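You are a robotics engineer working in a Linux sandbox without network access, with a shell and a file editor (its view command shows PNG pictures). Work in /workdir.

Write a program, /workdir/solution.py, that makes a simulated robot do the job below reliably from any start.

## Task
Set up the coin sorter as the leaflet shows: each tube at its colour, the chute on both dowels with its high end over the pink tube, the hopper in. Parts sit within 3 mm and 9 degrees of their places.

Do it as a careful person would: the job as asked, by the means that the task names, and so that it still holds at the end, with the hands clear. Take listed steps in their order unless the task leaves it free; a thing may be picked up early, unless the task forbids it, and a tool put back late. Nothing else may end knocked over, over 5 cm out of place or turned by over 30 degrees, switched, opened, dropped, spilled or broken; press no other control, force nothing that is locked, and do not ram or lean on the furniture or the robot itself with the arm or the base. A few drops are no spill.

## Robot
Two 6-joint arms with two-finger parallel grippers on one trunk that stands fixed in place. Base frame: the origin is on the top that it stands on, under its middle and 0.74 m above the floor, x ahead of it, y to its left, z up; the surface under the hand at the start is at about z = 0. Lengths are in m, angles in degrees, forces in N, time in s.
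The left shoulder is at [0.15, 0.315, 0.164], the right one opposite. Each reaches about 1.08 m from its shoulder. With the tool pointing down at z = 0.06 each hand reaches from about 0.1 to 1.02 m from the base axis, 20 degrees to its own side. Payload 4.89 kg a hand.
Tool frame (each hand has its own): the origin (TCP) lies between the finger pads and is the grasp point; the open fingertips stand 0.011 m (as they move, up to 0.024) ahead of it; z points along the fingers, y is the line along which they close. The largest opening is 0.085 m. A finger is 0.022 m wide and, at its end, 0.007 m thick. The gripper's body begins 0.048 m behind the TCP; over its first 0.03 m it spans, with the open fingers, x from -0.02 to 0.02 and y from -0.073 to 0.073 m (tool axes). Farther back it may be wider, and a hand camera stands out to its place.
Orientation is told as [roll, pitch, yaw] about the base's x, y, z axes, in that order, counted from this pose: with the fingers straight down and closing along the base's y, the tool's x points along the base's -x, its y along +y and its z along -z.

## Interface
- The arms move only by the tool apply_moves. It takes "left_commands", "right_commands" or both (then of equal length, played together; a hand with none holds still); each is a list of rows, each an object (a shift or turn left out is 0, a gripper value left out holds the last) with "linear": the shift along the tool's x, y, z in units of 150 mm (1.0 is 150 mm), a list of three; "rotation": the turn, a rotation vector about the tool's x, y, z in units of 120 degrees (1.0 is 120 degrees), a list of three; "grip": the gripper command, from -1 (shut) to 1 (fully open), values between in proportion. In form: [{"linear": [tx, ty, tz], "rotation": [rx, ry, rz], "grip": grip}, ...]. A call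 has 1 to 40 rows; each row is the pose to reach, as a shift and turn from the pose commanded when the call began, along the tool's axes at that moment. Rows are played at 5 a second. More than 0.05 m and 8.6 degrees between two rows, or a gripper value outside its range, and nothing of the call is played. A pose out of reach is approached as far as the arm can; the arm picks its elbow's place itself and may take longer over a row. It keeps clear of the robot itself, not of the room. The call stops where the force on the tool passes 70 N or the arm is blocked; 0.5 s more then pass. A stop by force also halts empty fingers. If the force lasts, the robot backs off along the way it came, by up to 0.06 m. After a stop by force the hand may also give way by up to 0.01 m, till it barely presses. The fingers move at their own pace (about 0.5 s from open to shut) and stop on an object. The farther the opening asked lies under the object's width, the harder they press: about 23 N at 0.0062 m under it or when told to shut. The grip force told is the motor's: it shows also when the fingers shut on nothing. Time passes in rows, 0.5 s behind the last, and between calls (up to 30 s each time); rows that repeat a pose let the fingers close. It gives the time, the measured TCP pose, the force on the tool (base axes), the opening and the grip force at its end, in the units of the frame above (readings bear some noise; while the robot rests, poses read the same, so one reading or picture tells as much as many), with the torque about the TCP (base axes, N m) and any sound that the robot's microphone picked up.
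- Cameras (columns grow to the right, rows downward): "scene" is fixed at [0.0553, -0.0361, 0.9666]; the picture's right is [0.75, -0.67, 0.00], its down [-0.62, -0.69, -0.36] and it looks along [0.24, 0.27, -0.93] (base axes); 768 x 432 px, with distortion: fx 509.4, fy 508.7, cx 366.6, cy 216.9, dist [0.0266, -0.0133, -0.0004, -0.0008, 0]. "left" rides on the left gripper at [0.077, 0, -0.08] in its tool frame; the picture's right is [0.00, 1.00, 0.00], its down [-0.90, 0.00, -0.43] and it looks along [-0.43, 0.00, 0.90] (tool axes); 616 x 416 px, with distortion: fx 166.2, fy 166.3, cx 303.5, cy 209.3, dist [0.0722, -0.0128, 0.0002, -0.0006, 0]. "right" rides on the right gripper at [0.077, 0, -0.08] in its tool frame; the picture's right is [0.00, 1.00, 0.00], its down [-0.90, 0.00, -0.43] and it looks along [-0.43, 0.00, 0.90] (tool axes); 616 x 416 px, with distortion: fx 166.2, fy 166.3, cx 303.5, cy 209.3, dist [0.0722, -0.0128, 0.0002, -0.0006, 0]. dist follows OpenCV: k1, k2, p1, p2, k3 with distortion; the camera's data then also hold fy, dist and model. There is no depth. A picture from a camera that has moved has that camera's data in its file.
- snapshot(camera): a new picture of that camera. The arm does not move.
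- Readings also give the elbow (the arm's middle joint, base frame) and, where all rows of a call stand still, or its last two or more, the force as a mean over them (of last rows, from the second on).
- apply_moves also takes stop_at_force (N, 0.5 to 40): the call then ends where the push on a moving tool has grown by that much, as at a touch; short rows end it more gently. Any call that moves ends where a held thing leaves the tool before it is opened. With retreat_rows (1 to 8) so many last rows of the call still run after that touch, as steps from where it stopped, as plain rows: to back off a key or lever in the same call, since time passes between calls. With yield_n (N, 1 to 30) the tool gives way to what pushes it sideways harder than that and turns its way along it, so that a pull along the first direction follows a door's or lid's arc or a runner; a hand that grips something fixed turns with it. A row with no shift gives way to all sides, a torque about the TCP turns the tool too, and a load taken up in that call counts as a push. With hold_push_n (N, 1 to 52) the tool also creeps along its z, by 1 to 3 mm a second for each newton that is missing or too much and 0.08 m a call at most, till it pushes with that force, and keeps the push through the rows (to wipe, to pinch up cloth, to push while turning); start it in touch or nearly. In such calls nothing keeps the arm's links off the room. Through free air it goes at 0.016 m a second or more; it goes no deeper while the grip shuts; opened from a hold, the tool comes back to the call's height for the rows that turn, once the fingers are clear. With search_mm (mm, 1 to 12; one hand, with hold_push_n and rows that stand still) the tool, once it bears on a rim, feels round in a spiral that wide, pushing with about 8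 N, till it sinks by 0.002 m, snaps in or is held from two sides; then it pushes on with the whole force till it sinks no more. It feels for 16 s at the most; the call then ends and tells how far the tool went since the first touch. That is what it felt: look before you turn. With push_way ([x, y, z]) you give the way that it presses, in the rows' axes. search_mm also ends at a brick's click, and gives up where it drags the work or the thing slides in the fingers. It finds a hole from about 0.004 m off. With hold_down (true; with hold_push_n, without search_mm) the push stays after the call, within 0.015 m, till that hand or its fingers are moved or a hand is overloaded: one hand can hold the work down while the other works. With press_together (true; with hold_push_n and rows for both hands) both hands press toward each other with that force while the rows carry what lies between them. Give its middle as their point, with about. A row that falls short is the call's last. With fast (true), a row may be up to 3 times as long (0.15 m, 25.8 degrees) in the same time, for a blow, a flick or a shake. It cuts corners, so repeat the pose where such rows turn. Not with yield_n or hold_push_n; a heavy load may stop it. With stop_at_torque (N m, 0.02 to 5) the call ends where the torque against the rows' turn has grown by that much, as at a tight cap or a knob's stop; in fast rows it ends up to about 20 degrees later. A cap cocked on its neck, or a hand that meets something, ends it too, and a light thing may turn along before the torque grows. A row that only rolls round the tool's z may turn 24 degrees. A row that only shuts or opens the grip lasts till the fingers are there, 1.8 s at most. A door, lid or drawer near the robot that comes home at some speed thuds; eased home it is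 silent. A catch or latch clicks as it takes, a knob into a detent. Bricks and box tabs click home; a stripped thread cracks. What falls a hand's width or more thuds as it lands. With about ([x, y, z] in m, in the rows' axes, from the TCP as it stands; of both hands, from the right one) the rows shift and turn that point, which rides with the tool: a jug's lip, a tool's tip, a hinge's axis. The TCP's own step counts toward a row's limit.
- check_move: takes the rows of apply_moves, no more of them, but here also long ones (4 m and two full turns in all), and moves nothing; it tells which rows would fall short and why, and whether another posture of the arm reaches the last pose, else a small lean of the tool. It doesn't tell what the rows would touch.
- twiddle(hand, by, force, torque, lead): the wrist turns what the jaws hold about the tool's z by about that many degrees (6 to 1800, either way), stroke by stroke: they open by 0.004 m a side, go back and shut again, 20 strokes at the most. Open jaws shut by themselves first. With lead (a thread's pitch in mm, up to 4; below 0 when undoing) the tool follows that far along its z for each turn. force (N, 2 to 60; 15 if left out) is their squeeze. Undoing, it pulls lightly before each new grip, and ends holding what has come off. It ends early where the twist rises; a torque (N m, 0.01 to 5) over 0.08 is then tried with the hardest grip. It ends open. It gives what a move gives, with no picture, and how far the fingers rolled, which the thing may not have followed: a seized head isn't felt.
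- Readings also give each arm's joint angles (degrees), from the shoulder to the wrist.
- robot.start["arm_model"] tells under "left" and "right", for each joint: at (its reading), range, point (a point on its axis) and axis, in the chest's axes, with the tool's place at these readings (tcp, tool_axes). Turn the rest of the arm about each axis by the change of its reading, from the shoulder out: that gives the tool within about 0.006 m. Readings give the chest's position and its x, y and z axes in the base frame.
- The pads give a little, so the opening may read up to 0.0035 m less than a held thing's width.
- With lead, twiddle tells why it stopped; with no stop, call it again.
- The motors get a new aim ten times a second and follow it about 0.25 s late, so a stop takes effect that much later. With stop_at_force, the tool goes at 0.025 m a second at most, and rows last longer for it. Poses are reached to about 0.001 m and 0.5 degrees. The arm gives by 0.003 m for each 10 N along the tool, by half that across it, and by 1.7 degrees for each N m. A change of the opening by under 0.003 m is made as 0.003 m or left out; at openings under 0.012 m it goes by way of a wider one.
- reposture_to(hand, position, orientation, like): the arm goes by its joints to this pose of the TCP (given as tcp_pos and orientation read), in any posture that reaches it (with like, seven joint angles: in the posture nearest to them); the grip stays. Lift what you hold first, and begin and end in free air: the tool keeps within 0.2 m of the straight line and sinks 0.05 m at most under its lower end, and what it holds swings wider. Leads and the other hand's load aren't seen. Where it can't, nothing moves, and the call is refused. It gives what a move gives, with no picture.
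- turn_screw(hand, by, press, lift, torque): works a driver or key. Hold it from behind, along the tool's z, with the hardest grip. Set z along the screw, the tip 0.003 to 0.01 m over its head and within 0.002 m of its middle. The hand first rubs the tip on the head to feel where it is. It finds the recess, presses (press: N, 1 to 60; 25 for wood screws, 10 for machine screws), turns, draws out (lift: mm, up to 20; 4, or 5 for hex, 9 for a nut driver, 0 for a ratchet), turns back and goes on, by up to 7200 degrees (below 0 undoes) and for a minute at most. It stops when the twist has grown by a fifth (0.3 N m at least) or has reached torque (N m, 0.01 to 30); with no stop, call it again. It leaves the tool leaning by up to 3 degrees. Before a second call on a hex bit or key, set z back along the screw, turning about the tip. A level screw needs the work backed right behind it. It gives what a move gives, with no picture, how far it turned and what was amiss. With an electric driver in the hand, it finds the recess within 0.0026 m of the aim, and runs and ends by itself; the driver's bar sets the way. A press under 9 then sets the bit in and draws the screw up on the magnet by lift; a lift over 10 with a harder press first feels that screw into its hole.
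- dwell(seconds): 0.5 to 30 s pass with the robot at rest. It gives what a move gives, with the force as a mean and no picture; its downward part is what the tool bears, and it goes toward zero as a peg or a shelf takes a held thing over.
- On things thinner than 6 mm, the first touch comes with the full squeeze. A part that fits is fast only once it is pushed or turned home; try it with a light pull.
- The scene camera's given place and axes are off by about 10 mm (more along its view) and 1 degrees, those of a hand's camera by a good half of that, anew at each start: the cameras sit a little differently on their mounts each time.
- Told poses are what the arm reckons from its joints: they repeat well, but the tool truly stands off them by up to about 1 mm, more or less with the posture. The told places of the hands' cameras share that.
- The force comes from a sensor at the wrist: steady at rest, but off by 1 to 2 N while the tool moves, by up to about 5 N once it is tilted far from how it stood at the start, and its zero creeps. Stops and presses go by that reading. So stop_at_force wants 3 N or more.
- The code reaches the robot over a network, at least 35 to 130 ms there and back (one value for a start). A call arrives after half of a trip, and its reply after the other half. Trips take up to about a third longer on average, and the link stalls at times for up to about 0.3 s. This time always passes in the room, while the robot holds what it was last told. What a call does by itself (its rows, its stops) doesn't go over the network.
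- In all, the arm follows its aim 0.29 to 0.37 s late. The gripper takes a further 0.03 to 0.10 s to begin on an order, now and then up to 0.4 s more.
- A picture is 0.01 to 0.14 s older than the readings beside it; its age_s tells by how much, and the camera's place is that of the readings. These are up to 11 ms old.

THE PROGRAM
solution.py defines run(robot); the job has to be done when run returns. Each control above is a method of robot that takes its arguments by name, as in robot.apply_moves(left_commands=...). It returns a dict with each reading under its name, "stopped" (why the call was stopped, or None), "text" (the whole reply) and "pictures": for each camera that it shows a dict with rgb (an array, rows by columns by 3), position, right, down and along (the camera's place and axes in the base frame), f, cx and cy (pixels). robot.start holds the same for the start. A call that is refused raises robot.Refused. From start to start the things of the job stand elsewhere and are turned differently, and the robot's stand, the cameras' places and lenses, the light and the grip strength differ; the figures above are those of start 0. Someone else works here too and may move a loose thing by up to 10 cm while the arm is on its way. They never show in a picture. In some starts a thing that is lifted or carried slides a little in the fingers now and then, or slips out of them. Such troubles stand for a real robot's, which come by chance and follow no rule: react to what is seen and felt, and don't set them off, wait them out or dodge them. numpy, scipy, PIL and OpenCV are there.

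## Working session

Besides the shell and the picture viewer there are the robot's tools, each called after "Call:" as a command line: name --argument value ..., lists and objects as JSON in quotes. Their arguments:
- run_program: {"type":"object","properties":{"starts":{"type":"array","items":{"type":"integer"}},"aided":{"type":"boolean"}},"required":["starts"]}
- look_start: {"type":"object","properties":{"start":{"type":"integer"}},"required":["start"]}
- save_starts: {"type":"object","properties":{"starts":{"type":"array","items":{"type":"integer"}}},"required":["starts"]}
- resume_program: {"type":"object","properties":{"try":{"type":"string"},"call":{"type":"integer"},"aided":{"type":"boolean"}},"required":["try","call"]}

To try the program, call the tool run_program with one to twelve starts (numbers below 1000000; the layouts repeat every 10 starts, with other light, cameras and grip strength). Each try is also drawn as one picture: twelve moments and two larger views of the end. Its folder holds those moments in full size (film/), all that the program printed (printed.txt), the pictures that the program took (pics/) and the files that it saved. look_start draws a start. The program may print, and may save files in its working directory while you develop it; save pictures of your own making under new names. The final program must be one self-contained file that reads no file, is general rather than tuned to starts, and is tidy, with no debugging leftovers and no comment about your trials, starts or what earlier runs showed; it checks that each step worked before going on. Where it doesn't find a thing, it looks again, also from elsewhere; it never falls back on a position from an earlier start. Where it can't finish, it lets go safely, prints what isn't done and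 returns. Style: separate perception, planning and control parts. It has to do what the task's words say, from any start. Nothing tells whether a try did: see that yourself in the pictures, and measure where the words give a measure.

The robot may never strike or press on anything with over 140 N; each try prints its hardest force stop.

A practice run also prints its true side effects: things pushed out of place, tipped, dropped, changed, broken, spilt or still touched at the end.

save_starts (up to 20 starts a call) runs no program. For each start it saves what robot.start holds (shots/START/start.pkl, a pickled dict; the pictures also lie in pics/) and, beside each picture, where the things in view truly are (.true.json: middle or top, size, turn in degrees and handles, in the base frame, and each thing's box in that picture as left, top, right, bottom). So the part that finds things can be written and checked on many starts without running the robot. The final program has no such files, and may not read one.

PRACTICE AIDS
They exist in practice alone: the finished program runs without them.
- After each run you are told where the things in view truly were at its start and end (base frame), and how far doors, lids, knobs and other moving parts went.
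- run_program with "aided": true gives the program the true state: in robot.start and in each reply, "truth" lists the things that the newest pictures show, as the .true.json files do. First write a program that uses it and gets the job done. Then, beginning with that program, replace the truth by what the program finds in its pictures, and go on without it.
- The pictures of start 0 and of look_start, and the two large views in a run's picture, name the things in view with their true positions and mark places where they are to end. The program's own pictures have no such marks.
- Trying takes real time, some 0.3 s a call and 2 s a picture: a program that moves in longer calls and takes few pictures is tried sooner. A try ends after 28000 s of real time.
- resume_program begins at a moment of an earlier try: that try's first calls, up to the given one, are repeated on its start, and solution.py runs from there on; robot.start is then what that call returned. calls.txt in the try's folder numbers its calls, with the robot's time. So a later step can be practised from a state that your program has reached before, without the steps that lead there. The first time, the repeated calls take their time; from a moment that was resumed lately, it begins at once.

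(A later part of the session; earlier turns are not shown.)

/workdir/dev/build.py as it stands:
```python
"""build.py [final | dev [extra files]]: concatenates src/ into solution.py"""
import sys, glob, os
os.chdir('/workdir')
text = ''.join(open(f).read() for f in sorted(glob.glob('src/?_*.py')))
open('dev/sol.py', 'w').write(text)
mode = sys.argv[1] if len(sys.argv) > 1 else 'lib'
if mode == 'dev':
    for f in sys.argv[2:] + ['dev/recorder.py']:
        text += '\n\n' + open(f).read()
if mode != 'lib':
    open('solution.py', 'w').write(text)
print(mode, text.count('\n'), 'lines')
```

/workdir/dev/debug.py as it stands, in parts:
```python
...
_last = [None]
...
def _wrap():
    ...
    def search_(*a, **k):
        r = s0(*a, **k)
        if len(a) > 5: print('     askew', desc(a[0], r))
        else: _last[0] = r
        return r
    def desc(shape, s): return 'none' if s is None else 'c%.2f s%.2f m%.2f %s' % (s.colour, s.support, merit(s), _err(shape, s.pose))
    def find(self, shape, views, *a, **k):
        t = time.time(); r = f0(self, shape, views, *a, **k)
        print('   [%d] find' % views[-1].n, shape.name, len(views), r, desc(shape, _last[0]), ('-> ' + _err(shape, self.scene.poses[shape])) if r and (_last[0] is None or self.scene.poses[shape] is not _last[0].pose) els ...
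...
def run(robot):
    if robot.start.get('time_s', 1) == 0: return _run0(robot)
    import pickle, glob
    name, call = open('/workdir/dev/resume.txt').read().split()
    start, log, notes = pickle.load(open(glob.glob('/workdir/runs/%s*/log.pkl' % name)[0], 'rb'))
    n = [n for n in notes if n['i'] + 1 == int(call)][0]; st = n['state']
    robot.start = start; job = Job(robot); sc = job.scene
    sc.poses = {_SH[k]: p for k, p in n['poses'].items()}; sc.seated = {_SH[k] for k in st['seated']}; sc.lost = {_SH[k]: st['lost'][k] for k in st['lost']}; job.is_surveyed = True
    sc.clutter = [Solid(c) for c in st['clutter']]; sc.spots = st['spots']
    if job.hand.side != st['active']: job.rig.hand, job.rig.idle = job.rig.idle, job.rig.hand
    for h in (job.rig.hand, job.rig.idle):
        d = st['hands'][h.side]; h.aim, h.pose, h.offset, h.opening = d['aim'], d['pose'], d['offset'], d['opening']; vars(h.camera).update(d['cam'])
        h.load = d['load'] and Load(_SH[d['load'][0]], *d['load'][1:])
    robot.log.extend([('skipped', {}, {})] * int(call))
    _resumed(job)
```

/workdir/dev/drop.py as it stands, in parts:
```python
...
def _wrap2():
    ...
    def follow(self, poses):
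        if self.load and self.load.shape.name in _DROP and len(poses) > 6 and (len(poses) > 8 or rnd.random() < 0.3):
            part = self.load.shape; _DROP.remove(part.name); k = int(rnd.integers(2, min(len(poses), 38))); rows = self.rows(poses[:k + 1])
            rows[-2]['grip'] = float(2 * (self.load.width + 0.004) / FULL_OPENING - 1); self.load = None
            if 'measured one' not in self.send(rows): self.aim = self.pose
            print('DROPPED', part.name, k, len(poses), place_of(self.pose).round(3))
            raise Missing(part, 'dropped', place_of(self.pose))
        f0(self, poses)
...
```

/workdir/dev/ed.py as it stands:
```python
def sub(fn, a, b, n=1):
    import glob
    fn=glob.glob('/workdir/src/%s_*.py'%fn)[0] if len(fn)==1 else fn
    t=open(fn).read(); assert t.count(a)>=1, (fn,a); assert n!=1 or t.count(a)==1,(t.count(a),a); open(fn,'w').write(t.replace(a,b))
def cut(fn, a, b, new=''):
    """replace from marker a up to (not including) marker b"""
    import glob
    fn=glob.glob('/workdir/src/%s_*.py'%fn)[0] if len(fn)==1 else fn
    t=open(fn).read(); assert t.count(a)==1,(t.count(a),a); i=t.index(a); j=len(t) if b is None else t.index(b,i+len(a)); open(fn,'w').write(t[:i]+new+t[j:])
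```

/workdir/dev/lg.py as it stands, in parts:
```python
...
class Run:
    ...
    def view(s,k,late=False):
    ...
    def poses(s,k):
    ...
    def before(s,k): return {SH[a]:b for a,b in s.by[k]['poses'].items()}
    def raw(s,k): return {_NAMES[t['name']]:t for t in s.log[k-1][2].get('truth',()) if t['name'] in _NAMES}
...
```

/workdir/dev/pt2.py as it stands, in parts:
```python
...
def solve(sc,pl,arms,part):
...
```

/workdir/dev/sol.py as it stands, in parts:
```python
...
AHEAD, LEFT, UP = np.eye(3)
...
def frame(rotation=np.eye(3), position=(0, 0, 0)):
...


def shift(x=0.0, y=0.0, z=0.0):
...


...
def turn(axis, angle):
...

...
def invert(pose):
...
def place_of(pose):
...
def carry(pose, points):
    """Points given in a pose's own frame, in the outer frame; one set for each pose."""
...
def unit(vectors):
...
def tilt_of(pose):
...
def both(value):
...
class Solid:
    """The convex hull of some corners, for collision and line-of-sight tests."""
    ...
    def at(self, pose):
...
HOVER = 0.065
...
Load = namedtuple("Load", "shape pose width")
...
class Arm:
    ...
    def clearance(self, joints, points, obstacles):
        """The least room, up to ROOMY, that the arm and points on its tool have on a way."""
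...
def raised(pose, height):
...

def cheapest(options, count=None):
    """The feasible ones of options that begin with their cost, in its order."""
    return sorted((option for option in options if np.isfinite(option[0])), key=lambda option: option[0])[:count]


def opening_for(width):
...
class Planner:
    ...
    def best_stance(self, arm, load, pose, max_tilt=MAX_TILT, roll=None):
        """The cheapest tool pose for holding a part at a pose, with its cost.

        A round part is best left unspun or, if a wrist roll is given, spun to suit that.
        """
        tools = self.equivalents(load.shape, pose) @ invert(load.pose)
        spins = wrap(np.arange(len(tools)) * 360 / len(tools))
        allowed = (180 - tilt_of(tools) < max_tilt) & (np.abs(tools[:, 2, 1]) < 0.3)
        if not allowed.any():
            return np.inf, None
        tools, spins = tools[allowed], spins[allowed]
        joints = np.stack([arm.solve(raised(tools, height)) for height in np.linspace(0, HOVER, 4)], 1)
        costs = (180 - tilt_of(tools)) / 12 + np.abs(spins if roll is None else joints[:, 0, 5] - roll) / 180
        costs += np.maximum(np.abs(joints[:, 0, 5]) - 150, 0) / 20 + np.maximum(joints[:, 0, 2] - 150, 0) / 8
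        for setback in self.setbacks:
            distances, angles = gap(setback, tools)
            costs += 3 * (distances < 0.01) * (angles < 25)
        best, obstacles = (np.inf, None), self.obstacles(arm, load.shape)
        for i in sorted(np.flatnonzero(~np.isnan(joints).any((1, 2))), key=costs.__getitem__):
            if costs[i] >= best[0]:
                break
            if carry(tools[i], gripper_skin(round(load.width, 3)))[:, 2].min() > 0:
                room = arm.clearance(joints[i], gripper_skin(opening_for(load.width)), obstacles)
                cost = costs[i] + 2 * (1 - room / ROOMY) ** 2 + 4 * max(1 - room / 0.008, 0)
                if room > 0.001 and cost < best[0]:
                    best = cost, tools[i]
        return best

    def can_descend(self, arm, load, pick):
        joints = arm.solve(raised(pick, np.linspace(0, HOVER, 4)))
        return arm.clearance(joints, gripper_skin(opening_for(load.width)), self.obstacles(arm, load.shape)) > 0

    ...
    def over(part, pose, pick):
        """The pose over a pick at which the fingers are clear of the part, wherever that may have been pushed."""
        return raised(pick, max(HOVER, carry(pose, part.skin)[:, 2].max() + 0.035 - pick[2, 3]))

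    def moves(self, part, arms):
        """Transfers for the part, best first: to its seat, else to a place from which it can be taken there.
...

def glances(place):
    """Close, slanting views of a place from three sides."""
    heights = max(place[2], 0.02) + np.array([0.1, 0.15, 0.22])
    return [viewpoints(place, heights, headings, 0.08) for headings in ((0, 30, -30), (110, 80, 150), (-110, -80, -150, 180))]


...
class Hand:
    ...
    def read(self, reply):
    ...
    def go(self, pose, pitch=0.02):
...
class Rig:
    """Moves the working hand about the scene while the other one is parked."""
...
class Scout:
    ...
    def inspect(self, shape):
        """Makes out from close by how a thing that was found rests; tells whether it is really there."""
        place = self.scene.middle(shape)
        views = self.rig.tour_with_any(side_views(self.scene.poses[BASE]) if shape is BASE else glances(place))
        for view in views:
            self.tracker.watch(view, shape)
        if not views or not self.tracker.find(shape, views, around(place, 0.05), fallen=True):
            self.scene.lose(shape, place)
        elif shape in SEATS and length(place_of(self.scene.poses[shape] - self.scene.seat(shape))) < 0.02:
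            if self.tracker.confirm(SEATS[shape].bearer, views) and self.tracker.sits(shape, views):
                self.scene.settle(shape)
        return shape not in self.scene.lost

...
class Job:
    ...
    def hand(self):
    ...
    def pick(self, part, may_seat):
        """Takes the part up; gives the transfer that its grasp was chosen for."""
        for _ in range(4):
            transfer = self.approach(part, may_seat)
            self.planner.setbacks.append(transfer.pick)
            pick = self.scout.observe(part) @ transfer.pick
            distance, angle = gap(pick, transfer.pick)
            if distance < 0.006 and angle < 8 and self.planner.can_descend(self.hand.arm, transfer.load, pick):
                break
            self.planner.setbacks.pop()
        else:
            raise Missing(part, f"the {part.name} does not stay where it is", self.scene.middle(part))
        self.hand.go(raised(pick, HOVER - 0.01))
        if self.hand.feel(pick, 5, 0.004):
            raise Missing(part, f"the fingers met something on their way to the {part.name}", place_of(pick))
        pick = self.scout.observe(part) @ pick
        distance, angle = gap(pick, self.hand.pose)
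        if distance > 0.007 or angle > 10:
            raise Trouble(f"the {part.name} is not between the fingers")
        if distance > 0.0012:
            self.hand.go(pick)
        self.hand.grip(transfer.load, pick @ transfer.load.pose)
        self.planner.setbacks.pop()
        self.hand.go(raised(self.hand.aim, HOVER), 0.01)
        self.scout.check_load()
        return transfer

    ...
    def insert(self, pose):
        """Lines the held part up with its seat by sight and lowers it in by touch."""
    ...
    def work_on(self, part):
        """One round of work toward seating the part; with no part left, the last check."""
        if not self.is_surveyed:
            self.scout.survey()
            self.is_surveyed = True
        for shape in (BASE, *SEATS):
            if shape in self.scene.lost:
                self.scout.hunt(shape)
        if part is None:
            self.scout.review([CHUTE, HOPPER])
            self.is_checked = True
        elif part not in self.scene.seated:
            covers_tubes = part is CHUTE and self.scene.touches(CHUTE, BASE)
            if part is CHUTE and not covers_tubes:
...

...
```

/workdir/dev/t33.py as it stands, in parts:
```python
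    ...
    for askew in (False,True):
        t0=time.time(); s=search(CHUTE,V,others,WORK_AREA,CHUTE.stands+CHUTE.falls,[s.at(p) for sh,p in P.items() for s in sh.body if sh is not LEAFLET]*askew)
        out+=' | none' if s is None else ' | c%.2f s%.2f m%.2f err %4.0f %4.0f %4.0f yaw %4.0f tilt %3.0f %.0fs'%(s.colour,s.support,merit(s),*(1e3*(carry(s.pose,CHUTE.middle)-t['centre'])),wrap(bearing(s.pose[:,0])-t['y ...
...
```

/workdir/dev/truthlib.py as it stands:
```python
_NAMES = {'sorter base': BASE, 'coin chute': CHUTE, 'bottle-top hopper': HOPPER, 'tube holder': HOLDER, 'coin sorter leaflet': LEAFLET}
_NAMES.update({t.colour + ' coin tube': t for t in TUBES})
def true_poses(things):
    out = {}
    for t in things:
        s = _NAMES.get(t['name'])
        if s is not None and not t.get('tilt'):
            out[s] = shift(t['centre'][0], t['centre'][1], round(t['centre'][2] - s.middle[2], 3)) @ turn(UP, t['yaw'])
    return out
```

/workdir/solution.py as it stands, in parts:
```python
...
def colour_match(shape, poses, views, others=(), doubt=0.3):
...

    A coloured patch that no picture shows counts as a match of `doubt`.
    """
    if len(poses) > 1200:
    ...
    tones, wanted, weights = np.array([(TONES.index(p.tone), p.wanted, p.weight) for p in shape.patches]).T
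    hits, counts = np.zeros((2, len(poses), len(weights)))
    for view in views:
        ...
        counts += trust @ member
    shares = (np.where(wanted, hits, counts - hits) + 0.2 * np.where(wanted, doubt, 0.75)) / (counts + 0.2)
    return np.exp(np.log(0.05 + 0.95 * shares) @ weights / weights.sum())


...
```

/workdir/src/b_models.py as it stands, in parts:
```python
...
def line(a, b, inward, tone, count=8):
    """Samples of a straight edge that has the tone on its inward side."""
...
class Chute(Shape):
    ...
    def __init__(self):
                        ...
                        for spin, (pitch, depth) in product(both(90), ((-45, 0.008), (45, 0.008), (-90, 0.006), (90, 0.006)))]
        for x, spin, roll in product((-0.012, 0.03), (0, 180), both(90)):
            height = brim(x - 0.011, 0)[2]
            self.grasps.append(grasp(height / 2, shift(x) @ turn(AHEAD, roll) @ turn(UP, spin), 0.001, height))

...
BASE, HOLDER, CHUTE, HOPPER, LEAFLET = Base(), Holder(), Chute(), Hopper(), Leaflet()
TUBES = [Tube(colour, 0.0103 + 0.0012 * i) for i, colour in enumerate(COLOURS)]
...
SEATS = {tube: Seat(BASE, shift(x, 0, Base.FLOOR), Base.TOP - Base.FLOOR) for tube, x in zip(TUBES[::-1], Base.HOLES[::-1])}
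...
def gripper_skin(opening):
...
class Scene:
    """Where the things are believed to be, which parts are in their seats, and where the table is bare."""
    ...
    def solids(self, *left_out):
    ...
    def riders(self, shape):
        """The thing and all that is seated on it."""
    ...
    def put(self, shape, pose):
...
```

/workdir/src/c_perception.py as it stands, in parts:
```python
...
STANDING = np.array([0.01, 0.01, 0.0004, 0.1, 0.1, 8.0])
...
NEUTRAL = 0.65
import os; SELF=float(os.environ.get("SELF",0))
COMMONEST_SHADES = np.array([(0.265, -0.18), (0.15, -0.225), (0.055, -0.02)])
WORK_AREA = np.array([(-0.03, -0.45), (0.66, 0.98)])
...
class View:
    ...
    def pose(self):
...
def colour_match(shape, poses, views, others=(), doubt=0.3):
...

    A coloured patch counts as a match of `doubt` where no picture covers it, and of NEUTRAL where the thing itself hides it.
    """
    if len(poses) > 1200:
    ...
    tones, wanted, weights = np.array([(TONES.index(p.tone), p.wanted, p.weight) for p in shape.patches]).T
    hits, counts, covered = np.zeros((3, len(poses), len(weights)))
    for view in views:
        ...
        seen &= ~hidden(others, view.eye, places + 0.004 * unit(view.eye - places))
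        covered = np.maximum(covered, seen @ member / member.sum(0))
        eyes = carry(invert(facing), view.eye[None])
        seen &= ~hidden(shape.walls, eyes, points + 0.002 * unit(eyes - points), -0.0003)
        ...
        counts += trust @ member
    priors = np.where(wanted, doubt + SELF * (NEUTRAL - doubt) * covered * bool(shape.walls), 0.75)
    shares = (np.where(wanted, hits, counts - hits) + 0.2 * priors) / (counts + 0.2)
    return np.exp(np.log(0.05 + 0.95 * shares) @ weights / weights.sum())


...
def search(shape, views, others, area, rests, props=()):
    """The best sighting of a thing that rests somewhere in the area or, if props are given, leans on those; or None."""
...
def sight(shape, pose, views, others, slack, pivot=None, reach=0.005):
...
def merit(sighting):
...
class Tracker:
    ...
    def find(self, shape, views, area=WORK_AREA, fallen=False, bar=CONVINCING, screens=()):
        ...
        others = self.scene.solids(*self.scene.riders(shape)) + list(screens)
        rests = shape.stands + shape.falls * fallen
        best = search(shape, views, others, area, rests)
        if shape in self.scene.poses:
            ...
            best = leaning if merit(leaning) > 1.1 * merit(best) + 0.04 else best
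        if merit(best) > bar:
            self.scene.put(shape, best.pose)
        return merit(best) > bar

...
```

```bash
cd /workdir; cat > /tmp/e1.py <<'EOF'
import sys; sys.path.insert(0,'/workdir/dev')
from ed import *
sub('c','import os; SELF=float(os.environ.get("SELF",0))\n','')
sub('c','''    A coloured patch counts as a match of `doubt` where no picture covers it, and of NEUTRAL where the thing itself hides it.
''','''    A coloured patch that no picture shows counts as a match of `doubt`.
''')
sub('c','hits, counts, covered = np.zeros((3, len(poses), len(weights)))','hits, counts = np.zeros((2, len(poses), len(weights)))')
sub('c','''        covered = np.maximum(covered, seen @ member / member.sum(0))
''','')
sub('c','''    priors = np.where(wanted, doubt + SELF * (NEUTRAL - doubt) * covered * bool(shape.walls), 0.75)
    shares = (np.where(wanted, hits, counts - hits) + 0.2 * priors) / (counts + 0.2)
''','''    shares = (np.where(wanted, hits, counts - hits) + 0.2 * np.where(wanted, doubt, 0.75)) / (counts + 0.2)
''')
cut('c','''        rests = shape.stands + shape.falls * fallen
''','''        if merit(best) > bar:
            self.scene.put(shape, best.pose)''','''        kinds = [shape.stands, shape.falls] if fallen and shape.falls else [shape.stands]
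        best = max((search(shape, views, others, area, rests) for rests in kinds), key=merit)
        if shape in self.scene.poses:
            best = max(sight(shape, self.scene.poses[shape], views, others, STANDING), best, key=merit)
        if len(kinds) > 1 and len(views) > 1:
            props = self.scene.solids(LEAFLET, *self.scene.riders(shape))
            leaning = max((search(shape, views, others, area, rests, props) for rests in kinds), key=merit)
            best = leaning if merit(leaning) > 1.1 * merit(best) + 0.04 else best
''')
t=open('/workdir/dev/t33.py').read()
t=t.replace("s=search(CHUTE,V,others,WORK_AREA,CHUTE.stands+CHUTE.falls,[s.at(p) for sh,p in P.items() for s in sh.body if sh is not LEAFLET]*askew)","s=max((search(CHUTE,V,others,WORK_AREA,rests,[s.at(p) for sh,p in P.items() for s in sh.body if sh is not LEAFLET]*askew) for rests in (CHUTE.stands,CHUTE.falls)),key=merit)")
open('/workdir/dev/t33.py','w').write(t)
sub('/workdir/dev/debug.py',"        else: _last[0] = r\n","        elif _last[0] is None or merit(r) > merit(_last[0]): _last[0] = r\n")
sub('/workdir/dev/debug.py',"        t = time.time(); r = f0(","        _last[0] = None; t = time.time(); r = f0(")
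EOF
python /tmp/e1.py; python dev/build.py; cd dev; ./run2 t33.py
```

```text
lib 1908 lines
51 341 2 tilt 34  | c0.61 s0.15 m0.28 err  -17  -30  -47 yaw  178 tilt   0 8s | c0.88 s0.59 m0.79 err   -0    0    1 yaw    0 tilt  34 22s
51 355 2 tilt 23  | c0.69 s0.20 m0.34 err   12   12  -51 yaw    4 tilt   0 9s | c0.76 s0.22 m0.39 err  -21  -13  -48 yaw -173 tilt   9 21s
51 392 3 tilt 23  | c0.59 s0.13 m0.25 err  -20  -25  -51 yaw  166 tilt   0 11s | c0.82 s0.51 m0.67 err   -0   -0    0 yaw   -0 tilt  23 29s
51 398 3 tilt 23  | c0.56 s0.11 m0.23 err  131 -423  -74 yaw -126 tilt  90 11s | c0.84 s0.52 m0.68 err   -1   -0   -0 yaw   -0 tilt  23 30s
51 407 3 tilt 23  | c0.68 s0.14 m0.30 err  113 -642  -74 yaw -131 tilt  90 14s | c0.85 s0.55 m0.72 err   -1   -0   -0 yaw   -0 tilt  23 33s
51 414 3 tilt 23  | c0.66 s0.17 m0.31 err  -25   -8  -51 yaw -161 tilt   0 14s | c0.84 s0.54 m0.71 err   -1   -1    1 yaw   -0 tilt  23 30s
51 421 3 tilt 23  | c0.55 s0.06 m0.20 err    6   43  -74 yaw  -90 tilt  90 12s | c0.79 s0.59 m0.70 err   -0   -1    1 yaw    0 tilt  23 29s
51 447 3 tilt 41  | c0.70 s0.13 m0.30 err -140  267  -69 yaw   -6 tilt  90 12s | c0.77 s0.25 m0.42 err   29   95   71 yaw  -78 tilt  33 26s
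53 272 2 tilt 94  | c0.63 s0.09 m0.25 err   23  -99  -52 yaw  173 tilt  90 8s | c0.71 s0.40 m0.49 err    6   -4    7 yaw    0 tilt  83 21s
53 275 3 tilt 94  | c0.60 s0.09 m0.23 err   28  -91  -52 yaw  179 tilt  90 12s | c0.72 s0.27 m0.41 err    0    1   16 yaw   -1 tilt  83 29s
53 307 3 tilt 94  | c0.66 s0.20 m0.33 err   -3   -2  -47 yaw   -0 tilt  90 12s | c0.74 s0.31 m0.45 err   -3   -0   -1 yaw    0 tilt 101 26s
53 380 2 tilt 89  | c0.74 s0.17 m0.35 err  -14 -646    0 yaw  -31 tilt  90 8s | c0.69 s0.07 m0.26 err  -47 -179  122 yaw -117 tilt  41 21s
53 392 2 tilt 89  | c0.72 s0.48 m0.56 err   -1   -0   -0 yaw   -1 tilt  90 8s | none
53 402 3 tilt 89  | c0.71 s0.41 m0.51 err   -1    0   -0 yaw   -1 tilt  90 11s | c0.64 s0.47 m0.49 err   -1    0    1 yaw   -1 tilt  89 29s
```

```bash
cd /workdir; cat > /tmp/e1.py <<'EOF'
import sys; sys.path.insert(0,'/workdir/dev')
from ed import *
sub('c','merit(leaning) > 1.1 * merit(best) + 0.04 else','merit(leaning) > max(1.1 * merit(best) + 0.04, bar + 0.07) else')
sub('d','''def cheapest(options''','''def withdrawn(pose, distance):
    """The tool pose drawn up as steeply as fingers can be that have a thing between them."""
    closing = pose[..., :3, 1]
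    return frame(position=np.asarray(distance)[..., None] * unit(UP - closing * closing[..., 2:])) @ pose


def cheapest(options''')
sub('d','allowed = (180 - tilt_of(tools) < max_tilt) & (np.abs(tools[:, 2, 1]) < 0.3)','allowed = (180 - tilt_of(tools) < max_tilt) & (np.abs(tools[:, 2, 1]) < (0.3 if load.shape.is_round else 1))')
sub('d','arm.solve(raised(tools, height)) for height','arm.solve(withdrawn(tools, height)) for height')
sub('d','joints = arm.solve(raised(pick, np.linspace(0, HOVER, 4)))','joints = arm.solve(withdrawn(pick, np.linspace(0, HOVER, 4)))')
sub('d','return raised(pick, max(HOVER, carry(pose, part.skin)[:, 2].max() + 0.035 - pick[2, 3]))',
 '''near = withdrawn(pick, HOVER)
        return raised(near, max(carry(pose, part.skin)[:, 2].max() + 0.035 - near[2, 3], 0))''')
sub('f','self.hand.go(raised(pick, HOVER - 0.01))','self.hand.go(withdrawn(pick, HOVER - 0.01))')
sub('d','''def glances(place):
    """Close, slanting views of a place from three sides."""
    heights = max(place[2], 0.02) + np.array([0.1, 0.15, 0.22])
''','''def glances(place, radius=0.035):
    """Close, slanting views of a place from three sides, which keep a radius round it free."""
    heights = max(place[2], 0.02) + radius + np.array([0.065, 0.115, 0.185])
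''')
sub('f','if shape is BASE else glances(place))','if shape is BASE else glances(place, shape.radius_round))')
sub('f','for shape in (BASE, *SEATS):','for shape in (BASE, CHUTE, HOPPER, *TUBES):')
EOF
python /tmp/e1.py; python dev/build.py; cd dev; cat pt2.py; cat > t36.py <<'EOF'
from lg import *
import time
r=Run('021_start53'); k=408; n=r.by[k]; st=n['state']
class R: start=r.start
sc=Scene(); rig=Rig(R,sc); sc.poses=r.before(k); sc.clutter=[Solid(c) for c in st['clutter']]; sc.spots=st['spots']
t=r.raw(402)[CHUTE]; V=[r.view(j,True) for j in (395,398,402)]
sc.poses[CHUTE]=max([sight(CHUTE,shift(*t['centre'])@turn(UP,t['yaw'])@turn(AHEAD,a)@shift(*-CHUTE.middle),V,sc.solids(CHUTE),STANDING) for a in (90,-90)],key=merit).pose
P=rig.planner
for arm in P.arms:
    for i,g in enumerate(CHUTE.grasps):
        load=Load(CHUTE,invert(g.pose),g.width); tool=sc.poses[CHUTE]@g.pose
        if 180-tilt_of(tool)<60:
            j=arm.solve(withdrawn(tool,np.linspace(0,HOVER,4))); sk=gripper_skin(opening_for(g.width))
            print(arm.side,i,'tilt %.0f'%(180-tilt_of(tool)),'w %.3f'%g.width,'%.1f'%P.best_stance(arm,load,sc.poses[CHUTE])[0],'table %.3f'%carry(tool,gripper_skin(round(g.width,3)))[:,2].min(),{s.name[:6]:round(float(c),3) for s,p in sc.poses.items() if s is not CHUTE for c in [arm.clearance(j,sk,[b.at(p) for b in s.body])] if c<0.004 and s in (BASE,LEAFLET) or -1<c<0.004})
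t0=time.time()
for x in islice(P.moves(CHUTE,P.arms),5): print(x.cost,x.arm.side,x.to_seat,place_of(x.place).round(2),time.time()-t0)
EOF
python t36.py
```

```text
lib 1915 lines
"random falls: does the planner get the part home?"
from mp import *
import time
def fresh_scene(name):
    r=Run(name); k=[k for k in sorted(r.by) if len(r.by[k].get('state',{}).get('spots',()))][0]
    sc=scene_of(r,k); views=[r.view(j,True) for j in sorted(r.by) if j<k and r.by[j]['side']==r.by[k]['side']]
    for v in views: v.robot_solids+=MAST
    sc.spots=find_bare_spots(views,sc.solids())
    st=r.start; arms=[Arm(side,np.array(st['chest position'])+st['arm_model'][side]['point'][0]) for side in ('right','left')]
    return sc,arms
def solve(sc,pl,arms,part):
    chain=[]
    for _ in range(5):
        for x in pl.moves(part,arms):
            if next(pl.routes(x.arm,raised(x.pick,HOVER),raised(x.place,HOVER),x.load.width,x.load),None) is not None: break
        else: return chain,False
        chain.append('%s%d/%d(%.0f%s)'%(x.arm.side[0],round(180-tilt_of(x.pick)),round(180-tilt_of(x.place)),x.cost,'e' if part in TUBES and x.load.width==0.06 else ''))
        sc.poses[part]=x.place@x.load.pose
        if part is HOPPER and abs(tilt_of(sc.poses[part])-90)<3:
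            p=sc.poses[part]; sc.poses[part]=shift(*carry(p,part.middle)*(1,1,0))@turn(UP,bearing(p[:,2]))@shift(-0.03)@part.falls[0]
        if x.to_seat: return chain,True
    return chain,False
def fall(sc,part,rnd,arms,rest):
    a,b=sc.middle(part),carry(sc.seat(part),part.middle)
    solids=sc.solids(part)+MAST+[x.foot for x in arms]
    while True:
        p=(a+rnd.random()*(b-a)+rnd.normal(0,0.035,3))*(1,1,0)
        pose=shift(*p)@turn(UP,rnd.uniform(0,360))@shift(*-carry(rest,part.middle)*(1,1,0))@rest
        if min(s.distance(carry(pose,part.skin)).min() for s in solids)<0: continue
        if abs(pose[2,2])<0.1 and part.is_round and rnd.random()<0.7:
            d=np.cross(pose[:3,2],UP)*rnd.choice([-1,1])*0.001
            for _ in range(int(rnd.uniform(0,120))):
                if min(s.distance(carry(shift(*d)@pose,part.skin)).min() for s in solids)<0: break
                pose=shift(*d)@pose
        return pose
if __name__=='__main__':
    rnd=np.random.default_rng(int(sys.argv[1])); ims=[]; kinds=sys.argv[2]; n=bad=0
    for name in sys.argv[3:]:
        sc,arms=fresh_scene(name); pl=Planner(sc,arms); extra=[]; im0=copy(sc); im0.poses=dict(sc.poses)
        for part in SEATS:
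            home=sc.poses[part]
            if part.name.split()[-1][0] in kinds:
              for rest in ([part.falls[0]]*2 if part in TUBES else list(part.falls)*2):
                sc.poses[part]=home; pose=fall(sc,part,rnd,arms,rest); sc.poses[part]=pose; t=time.time()
                chain,ok=solve(sc,pl,arms,part); n+=1; bad+=not ok
                print(name,part.name,carry(pose,part.middle).round(3),'%.0f %.0f'%(bearing(pose[:,2]),tilt_of(pose)),ok,*chain,'%.0fs'%(time.time()-t),flush=True)
                extra.append((carry(pose,part.skin),(0,0,255) if ok else (255,0,255)))
            sc.settle(part)
        ims.append(draw(im0,extra,name))
    mont(ims,2); print(bad,'of',n)
left 4 tilt 45 w 0.048 inf table 0.006 {'leafle': -0.068}
left 6 tilt 0 w 0.048 inf table 0.008 {'leafle': -0.006}
left 9 tilt 45 w 0.048 inf table 0.006 {'leafle': -0.068}
left 11 tilt 0 w 0.048 inf table 0.008 {'leafle': -0.036}
left 12 tilt 0 w 0.062 inf table 0.006 {'base': -0.012, 'blue t': -0.0}
left 14 tilt 0 w 0.062 inf table 0.006 {'base': -0.012, 'blue t': 0.001}
left 16 tilt 0 w 0.050 inf table 0.003 {'base': -0.012, 'purple': -0.004}
left 18 tilt 0 w 0.050 inf table 0.003 {'base': -0.012, 'purple': -0.006}
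right 4 tilt 45 w 0.048 inf table 0.006 {'leafle': -0.068}
right 6 tilt 0 w 0.048 inf table 0.008 {'leafle': -0.006}
right 9 tilt 45 w 0.048 inf table 0.006 {'leafle': -0.068}
right 11 tilt 0 w 0.048 inf table 0.008 {'leafle': -0.036}
right 12 tilt 0 w 0.062 inf table 0.006 {'base': -0.012, 'blue t': -0.0}
right 14 tilt 0 w 0.062 inf table 0.006 {'base': -0.012, 'blue t': 0.001}
right 16 tilt 0 w 0.050 inf table 0.003 {'base': -0.012, 'purple': -0.004}
right 18 tilt 0 w 0.050 inf table 0.003 {'base': -0.012, 'purple': -0.006}
```

```bash
cd /workdir; cat > /tmp/e1.py <<'EOF'
import sys; sys.path.insert(0,'/workdir/dev')
from ed import *
sub('b','for x, spin, roll in product((-0.012, 0.03), (0, 180), both(90)):','for x, spin, roll, depth in product((-0.012, 0.03), (0, 180), both(90), (0.001, 0.0265)):')
sub('b','turn(AHEAD, roll) @ turn(UP, spin), 0.001, height))','turn(AHEAD, roll) @ turn(UP, spin), depth, height))')
EOF
python /tmp/e1.py; python dev/build.py; cd dev; python t36.py | tail -22; cat > drop0.py <<'EOF'
_DROP = ['chute']
_LIMIT = 700
EOF
sed -i 's/len(poses) > 6 and (len(poses) > 8 or rnd.random() < 0.3)/len(poses) > 8/; s/k = int(rnd.integers(2, min(len(poses), 38)))/k = int(rnd.integers(len(poses) \/\/ 3, min(len(poses), 38)))/' drop.py; grep -n "approach chute" -B1 ../runs/020_start4[0-4]/trace.txt | cut -c1-120
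```

```text
lib 1915 lines
left 17 tilt 0 w 0.062 4.3 table 0.032 {'blue t': 0.003}
left 20 tilt 0 w 0.050 inf table 0.003 {'base': -0.012, 'purple': -0.004}
left 21 tilt 0 w 0.050 inf table 0.029 {'base': 0.001, 'purple': -0.001}
left 24 tilt 0 w 0.050 inf table 0.003 {'base': -0.012, 'purple': -0.006}
left 25 tilt 0 w 0.050 inf table 0.029 {'base': 0.001, 'purple': -0.001}
right 4 tilt 45 w 0.048 inf table 0.006 {'leafle': -0.068}
right 6 tilt 0 w 0.048 inf table 0.008 {'leafle': -0.006}
right 9 tilt 45 w 0.048 inf table 0.006 {'leafle': -0.068}
right 11 tilt 0 w 0.048 inf table 0.008 {'leafle': -0.036}
right 12 tilt 0 w 0.062 inf table 0.006 {'base': -0.012, 'blue t': -0.0}
right 13 tilt 0 w 0.062 4.3 table 0.032 {'blue t': 0.003}
right 16 tilt 0 w 0.062 inf table 0.006 {'base': -0.012, 'blue t': 0.001}
right 17 tilt 0 w 0.062 4.3 table 0.032 {'blue t': 0.003}
right 20 tilt 0 w 0.050 inf table 0.003 {'base': -0.012, 'purple': -0.004}
right 21 tilt 0 w 0.050 inf table 0.029 {'base': 0.001, 'purple': -0.001}
right 24 tilt 0 w 0.050 inf table 0.003 {'base': -0.012, 'purple': -0.006}
right 25 tilt 0 w 0.050 inf table 0.029 {'base': 0.001, 'purple': -0.001}
12.017534620584495 left False [0.41 0.48 0.05] 18.954169988632202
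12.017534620584495 left False [0.41 0.48 0.05] 18.954384565353394
12.06983978321719 left False [0.41 0.42 0.05] 18.954467296600342
12.077511444127001 left False [0.35 0.48 0.05] 18.954522848129272
12.077511444127001 left False [0.35 0.48 0.05] 18.954570293426514
../runs/020_start40/trace.txt-89-   [211] sits purple tube True c0.87 s0.47 m0.67 err -1.0 -0.4 0.7
../runs/020_start40/trace.txt:90:   approach chute right cost 1.3 tilt 0/0 seat 11s
--
../runs/020_start41/trace.txt-88-   [219] sits purple tube True c0.89 s0.33 m0.56 err -0.3 -0.3 0.1
../runs/020_start41/trace.txt:89:   approach chute left cost 1.8 tilt 0/0 seat 11s
--
../runs/020_start42/trace.txt-92-   [243] sits purple tube True c0.88 s0.49 m0.70 err -1.1 -0.2 -0.4
../runs/020_start42/trace.txt:93:   approach chute left cost 2.7 tilt 0/0 seat 8s
--
../runs/020_start43/trace.txt-87-   [217] sits purple tube True c0.89 s0.37 m0.59 err -0.1 -0.5 0.4
../runs/020_start43/trace.txt:88:   approach chute left cost 1.0 tilt 0/0 seat 14s
--
../runs/020_start44/trace.txt-101-   [252] sits purple tube True c0.83 s0.45 m0.63 err -0.4 -1.1 0.9
../runs/020_start44/trace.txt:102:   approach chute left cost 2.6 tilt 0/0 seat 11s
```

```bash
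cd /workdir; python - <<'EOF'
import sys; sys.path.insert(0,'/workdir/dev')
from ed import *
cut('/workdir/dev/debug.py',"    name, call = open(","    n = [n for n in notes","""    for line in open('/workdir/dev/resume.txt').read().strip().split('\\n'):
        name, call = line.split()
        start, log, notes = pickle.load(open(glob.glob('/workdir/runs/%s*/log.pkl' % name)[0], 'rb'))
        if np.abs(np.subtract(log[int(call) - 1][2]['pictures'][[n for n in notes if n['i'] + 1 == int(call)][0]['side']]['position'], list(robot.start['pictures'].values())[0]['position'])).max() < 0.002: break
    del log
""")
sub('/workdir/dev/debug.py',"vars(h.camera).update(d['cam'])","vars(h.camera).update(d['cam']); h.camera.cast = tuple(h.camera.cast)")
EOF
printf "020_start40 211\n020_start41 219\n020_start42 243\n020_start43 217\n020_start44 252\n" > dev/resume.txt; ./dev/mk dev/drop0.py dev/drop.py
```

```text
dev 2081 lines
```

Call:
resume_program --try "020_start40" --call 211 --aided true

```text
start 40: the program ran to its end; ended at 687 s after 164 calls; force stops 0; side effects: none; picture: runs/022_start40/film.png
truly, at the start (base frame, m): sorter base middle [0.382, 0.192, 0.051], turned -104.0 degrees; pink coin tube middle [0.245, 0.122, 0.035], turned 95.0 degrees; yellow coin tube middle [0.165, 0.107, 0.03], turned -1.0 degrees; green coin tube middle [0.079, 0.132, 0.03], turned 46.0 degrees; blue coin tube middle [0.147, 0.179, 0.03], turned 100.0 degrees; purple coin tube middle [0.241, 0.176, 0.035], turned 95.0 degrees; coin chute middle [0.292, 0.414, 0.046], turned 176.0 degrees; bottle-top hopper middle [0.266, -0.107, 0.028], turned 90.0 degrees; coin sorter leaflet middle [0.588, 0.13, 0.133], turned -94.0 degrees; pink plug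 middle [0.352, -0.152, 0.006], turned -90.0 degrees; tube holder middle [0.245, 0.122, 0.007], turned -85.0 degrees; pink plug middle [0.352, -0.248, 0.006], turned -90.0 degrees; pink lead middle [0.249, -0.2, 0.003]; yellow plug middle [0.352, -0.292, 0.006], turned -90.0 degrees
truly, at the end (base frame, m): sorter base middle [0.382, 0.192, 0.051], turned -104.0 degrees; pink coin tube middle [0.395, 0.241, 0.048], turned 127.0 degrees; yellow coin tube middle [0.386, 0.206, 0.048], turned 35.0 degrees; green coin tube middle [0.378, 0.172, 0.048], turned 82.0 degrees; blue coin tube middle [0.369, 0.137, 0.048], turned 110.0 degrees; purple coin tube middle [0.36, 0.102, 0.048], turned 99.0 degrees; coin chute middle [0.383, 0.192, 0.13], turned -104.0 degrees; bottle-top hopper middle [0.405, 0.281, 0.191], turned 104.0 degrees
hopper
None
The coin sorter is set up.
calls 375 pics 41 real 359 cpu 75
```

Call:
resume_program --try "020_start41" --call 219 --aided true

```text
start 41: the program ran to its end; ended at 1243 s after 273 calls; force stops 0; side effects: none; picture: runs/023_start41/film.png
truly, at the start (base frame, m): sorter base middle [0.348, 0.202, 0.051], turned -93.0 degrees; pink coin tube middle [0.137, 0.108, 0.03], turned 63.0 degrees; yellow coin tube middle [0.241, -0.018, 0.03], turned 115.0 degrees; green coin tube middle [0.153, 0.297, 0.03], turned -112.0 degrees; blue coin tube middle [0.062, 0.212, 0.03], turned 63.0 degrees; purple coin tube middle [0.127, 0.225, 0.03], turned 142.0 degrees; coin chute middle [0.334, 0.444, 0.046], turned 174.0 degrees; bottle-top hopper middle [0.356, -0.019, 0.028], turned 54.0 degrees; coin sorter leaflet middle [0.563, 0.086, 0.133], turned -95.0 degrees; pink plug middle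 [0.352, -0.152, 0.006], turned -90.0 degrees; tube holder middle [0.208, 0.19, 0.007], turned -90.0 degrees
truly, at the end (base frame, m): sorter base middle [0.348, 0.202, 0.051], turned -93.0 degrees; pink coin tube middle [0.351, 0.254, 0.048], turned 44.0 degrees; yellow coin tube middle [0.349, 0.219, 0.048], turned 112.0 degrees; green coin tube middle [0.346, 0.182, 0.048], turned 160.0 degrees; blue coin tube middle [0.344, 0.146, 0.048], turned 31.0 degrees; purple coin tube middle [0.342, 0.111, 0.048], turned 26.0 degrees; coin chute middle [0.348, 0.203, 0.13], turned -93.0 degrees; bottle-top hopper middle [0.354, 0.294, 0.191], turned 81.0 degrees
hopper
None
The coin sorter is set up.
calls 492 pics 71 real 1333 cpu 475
```

Call:
resume_program --try "020_start42" --call 243 --aided true

```text
start 42: the program ran to its end; ended at 776 s after 159 calls; force stops 0; side effects: none; picture: runs/024_start42/film.png
truly, at the start (base frame, m): sorter base middle [0.365, 0.194, 0.051], turned -72.0 degrees; pink coin tube middle [0.125, 0.161, 0.03], turned 81.0 degrees; yellow coin tube middle [0.213, 0.003, 0.03], turned -24.0 degrees; green coin tube middle [0.227, 0.34, 0.03], turned -2.0 degrees; blue coin tube middle [0.127, 0.076, 0.03], turned -156.0 degrees; purple coin tube middle [0.157, 0.223, 0.03], turned -88.0 degrees; coin chute middle [0.303, 0.463, 0.046], turned 149.0 degrees; bottle-top hopper middle [0.263, -0.064, 0.028], turned -18.0 degrees; coin sorter leaflet middle [0.595, 0.154, 0.133], turned -85.0 degrees; pink plug middle [0.352, -0.152, 0.006], turned -90.0 degrees; pink lead middle [0.249, -0.2, 0.003]; tube holder middle [0.208, 0.19, 0.007], turned -90.0 degrees; pink plug middle [0.352, -0.248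, 0.006], turned -90.0 degrees; yellow plug middle [0.352, -0.292, 0.006], turned -90.0 degrees
truly, at the end (base frame, m): sorter base middle [0.338, 0.133, 0.051], turned -64.0 degrees; yellow coin tube middle [0.331, 0.147, 0.048], turned -27.0 degrees; green coin tube middle [0.347, 0.114, 0.048], turned -8.0 degrees; blue coin tube middle [0.362, 0.082, 0.048], turned 138.0 degrees; purple coin tube middle [0.378, 0.05, 0.048], turned -82.0 degrees; coin chute middle [0.338, 0.133, 0.13], turned -64.0 degrees; bottle-top hopper middle [0.298, 0.216, 0.191], turned 18.0 degrees
hopper
None
The coin sorter is set up.
calls 402 pics 39 real 297 cpu 80
```

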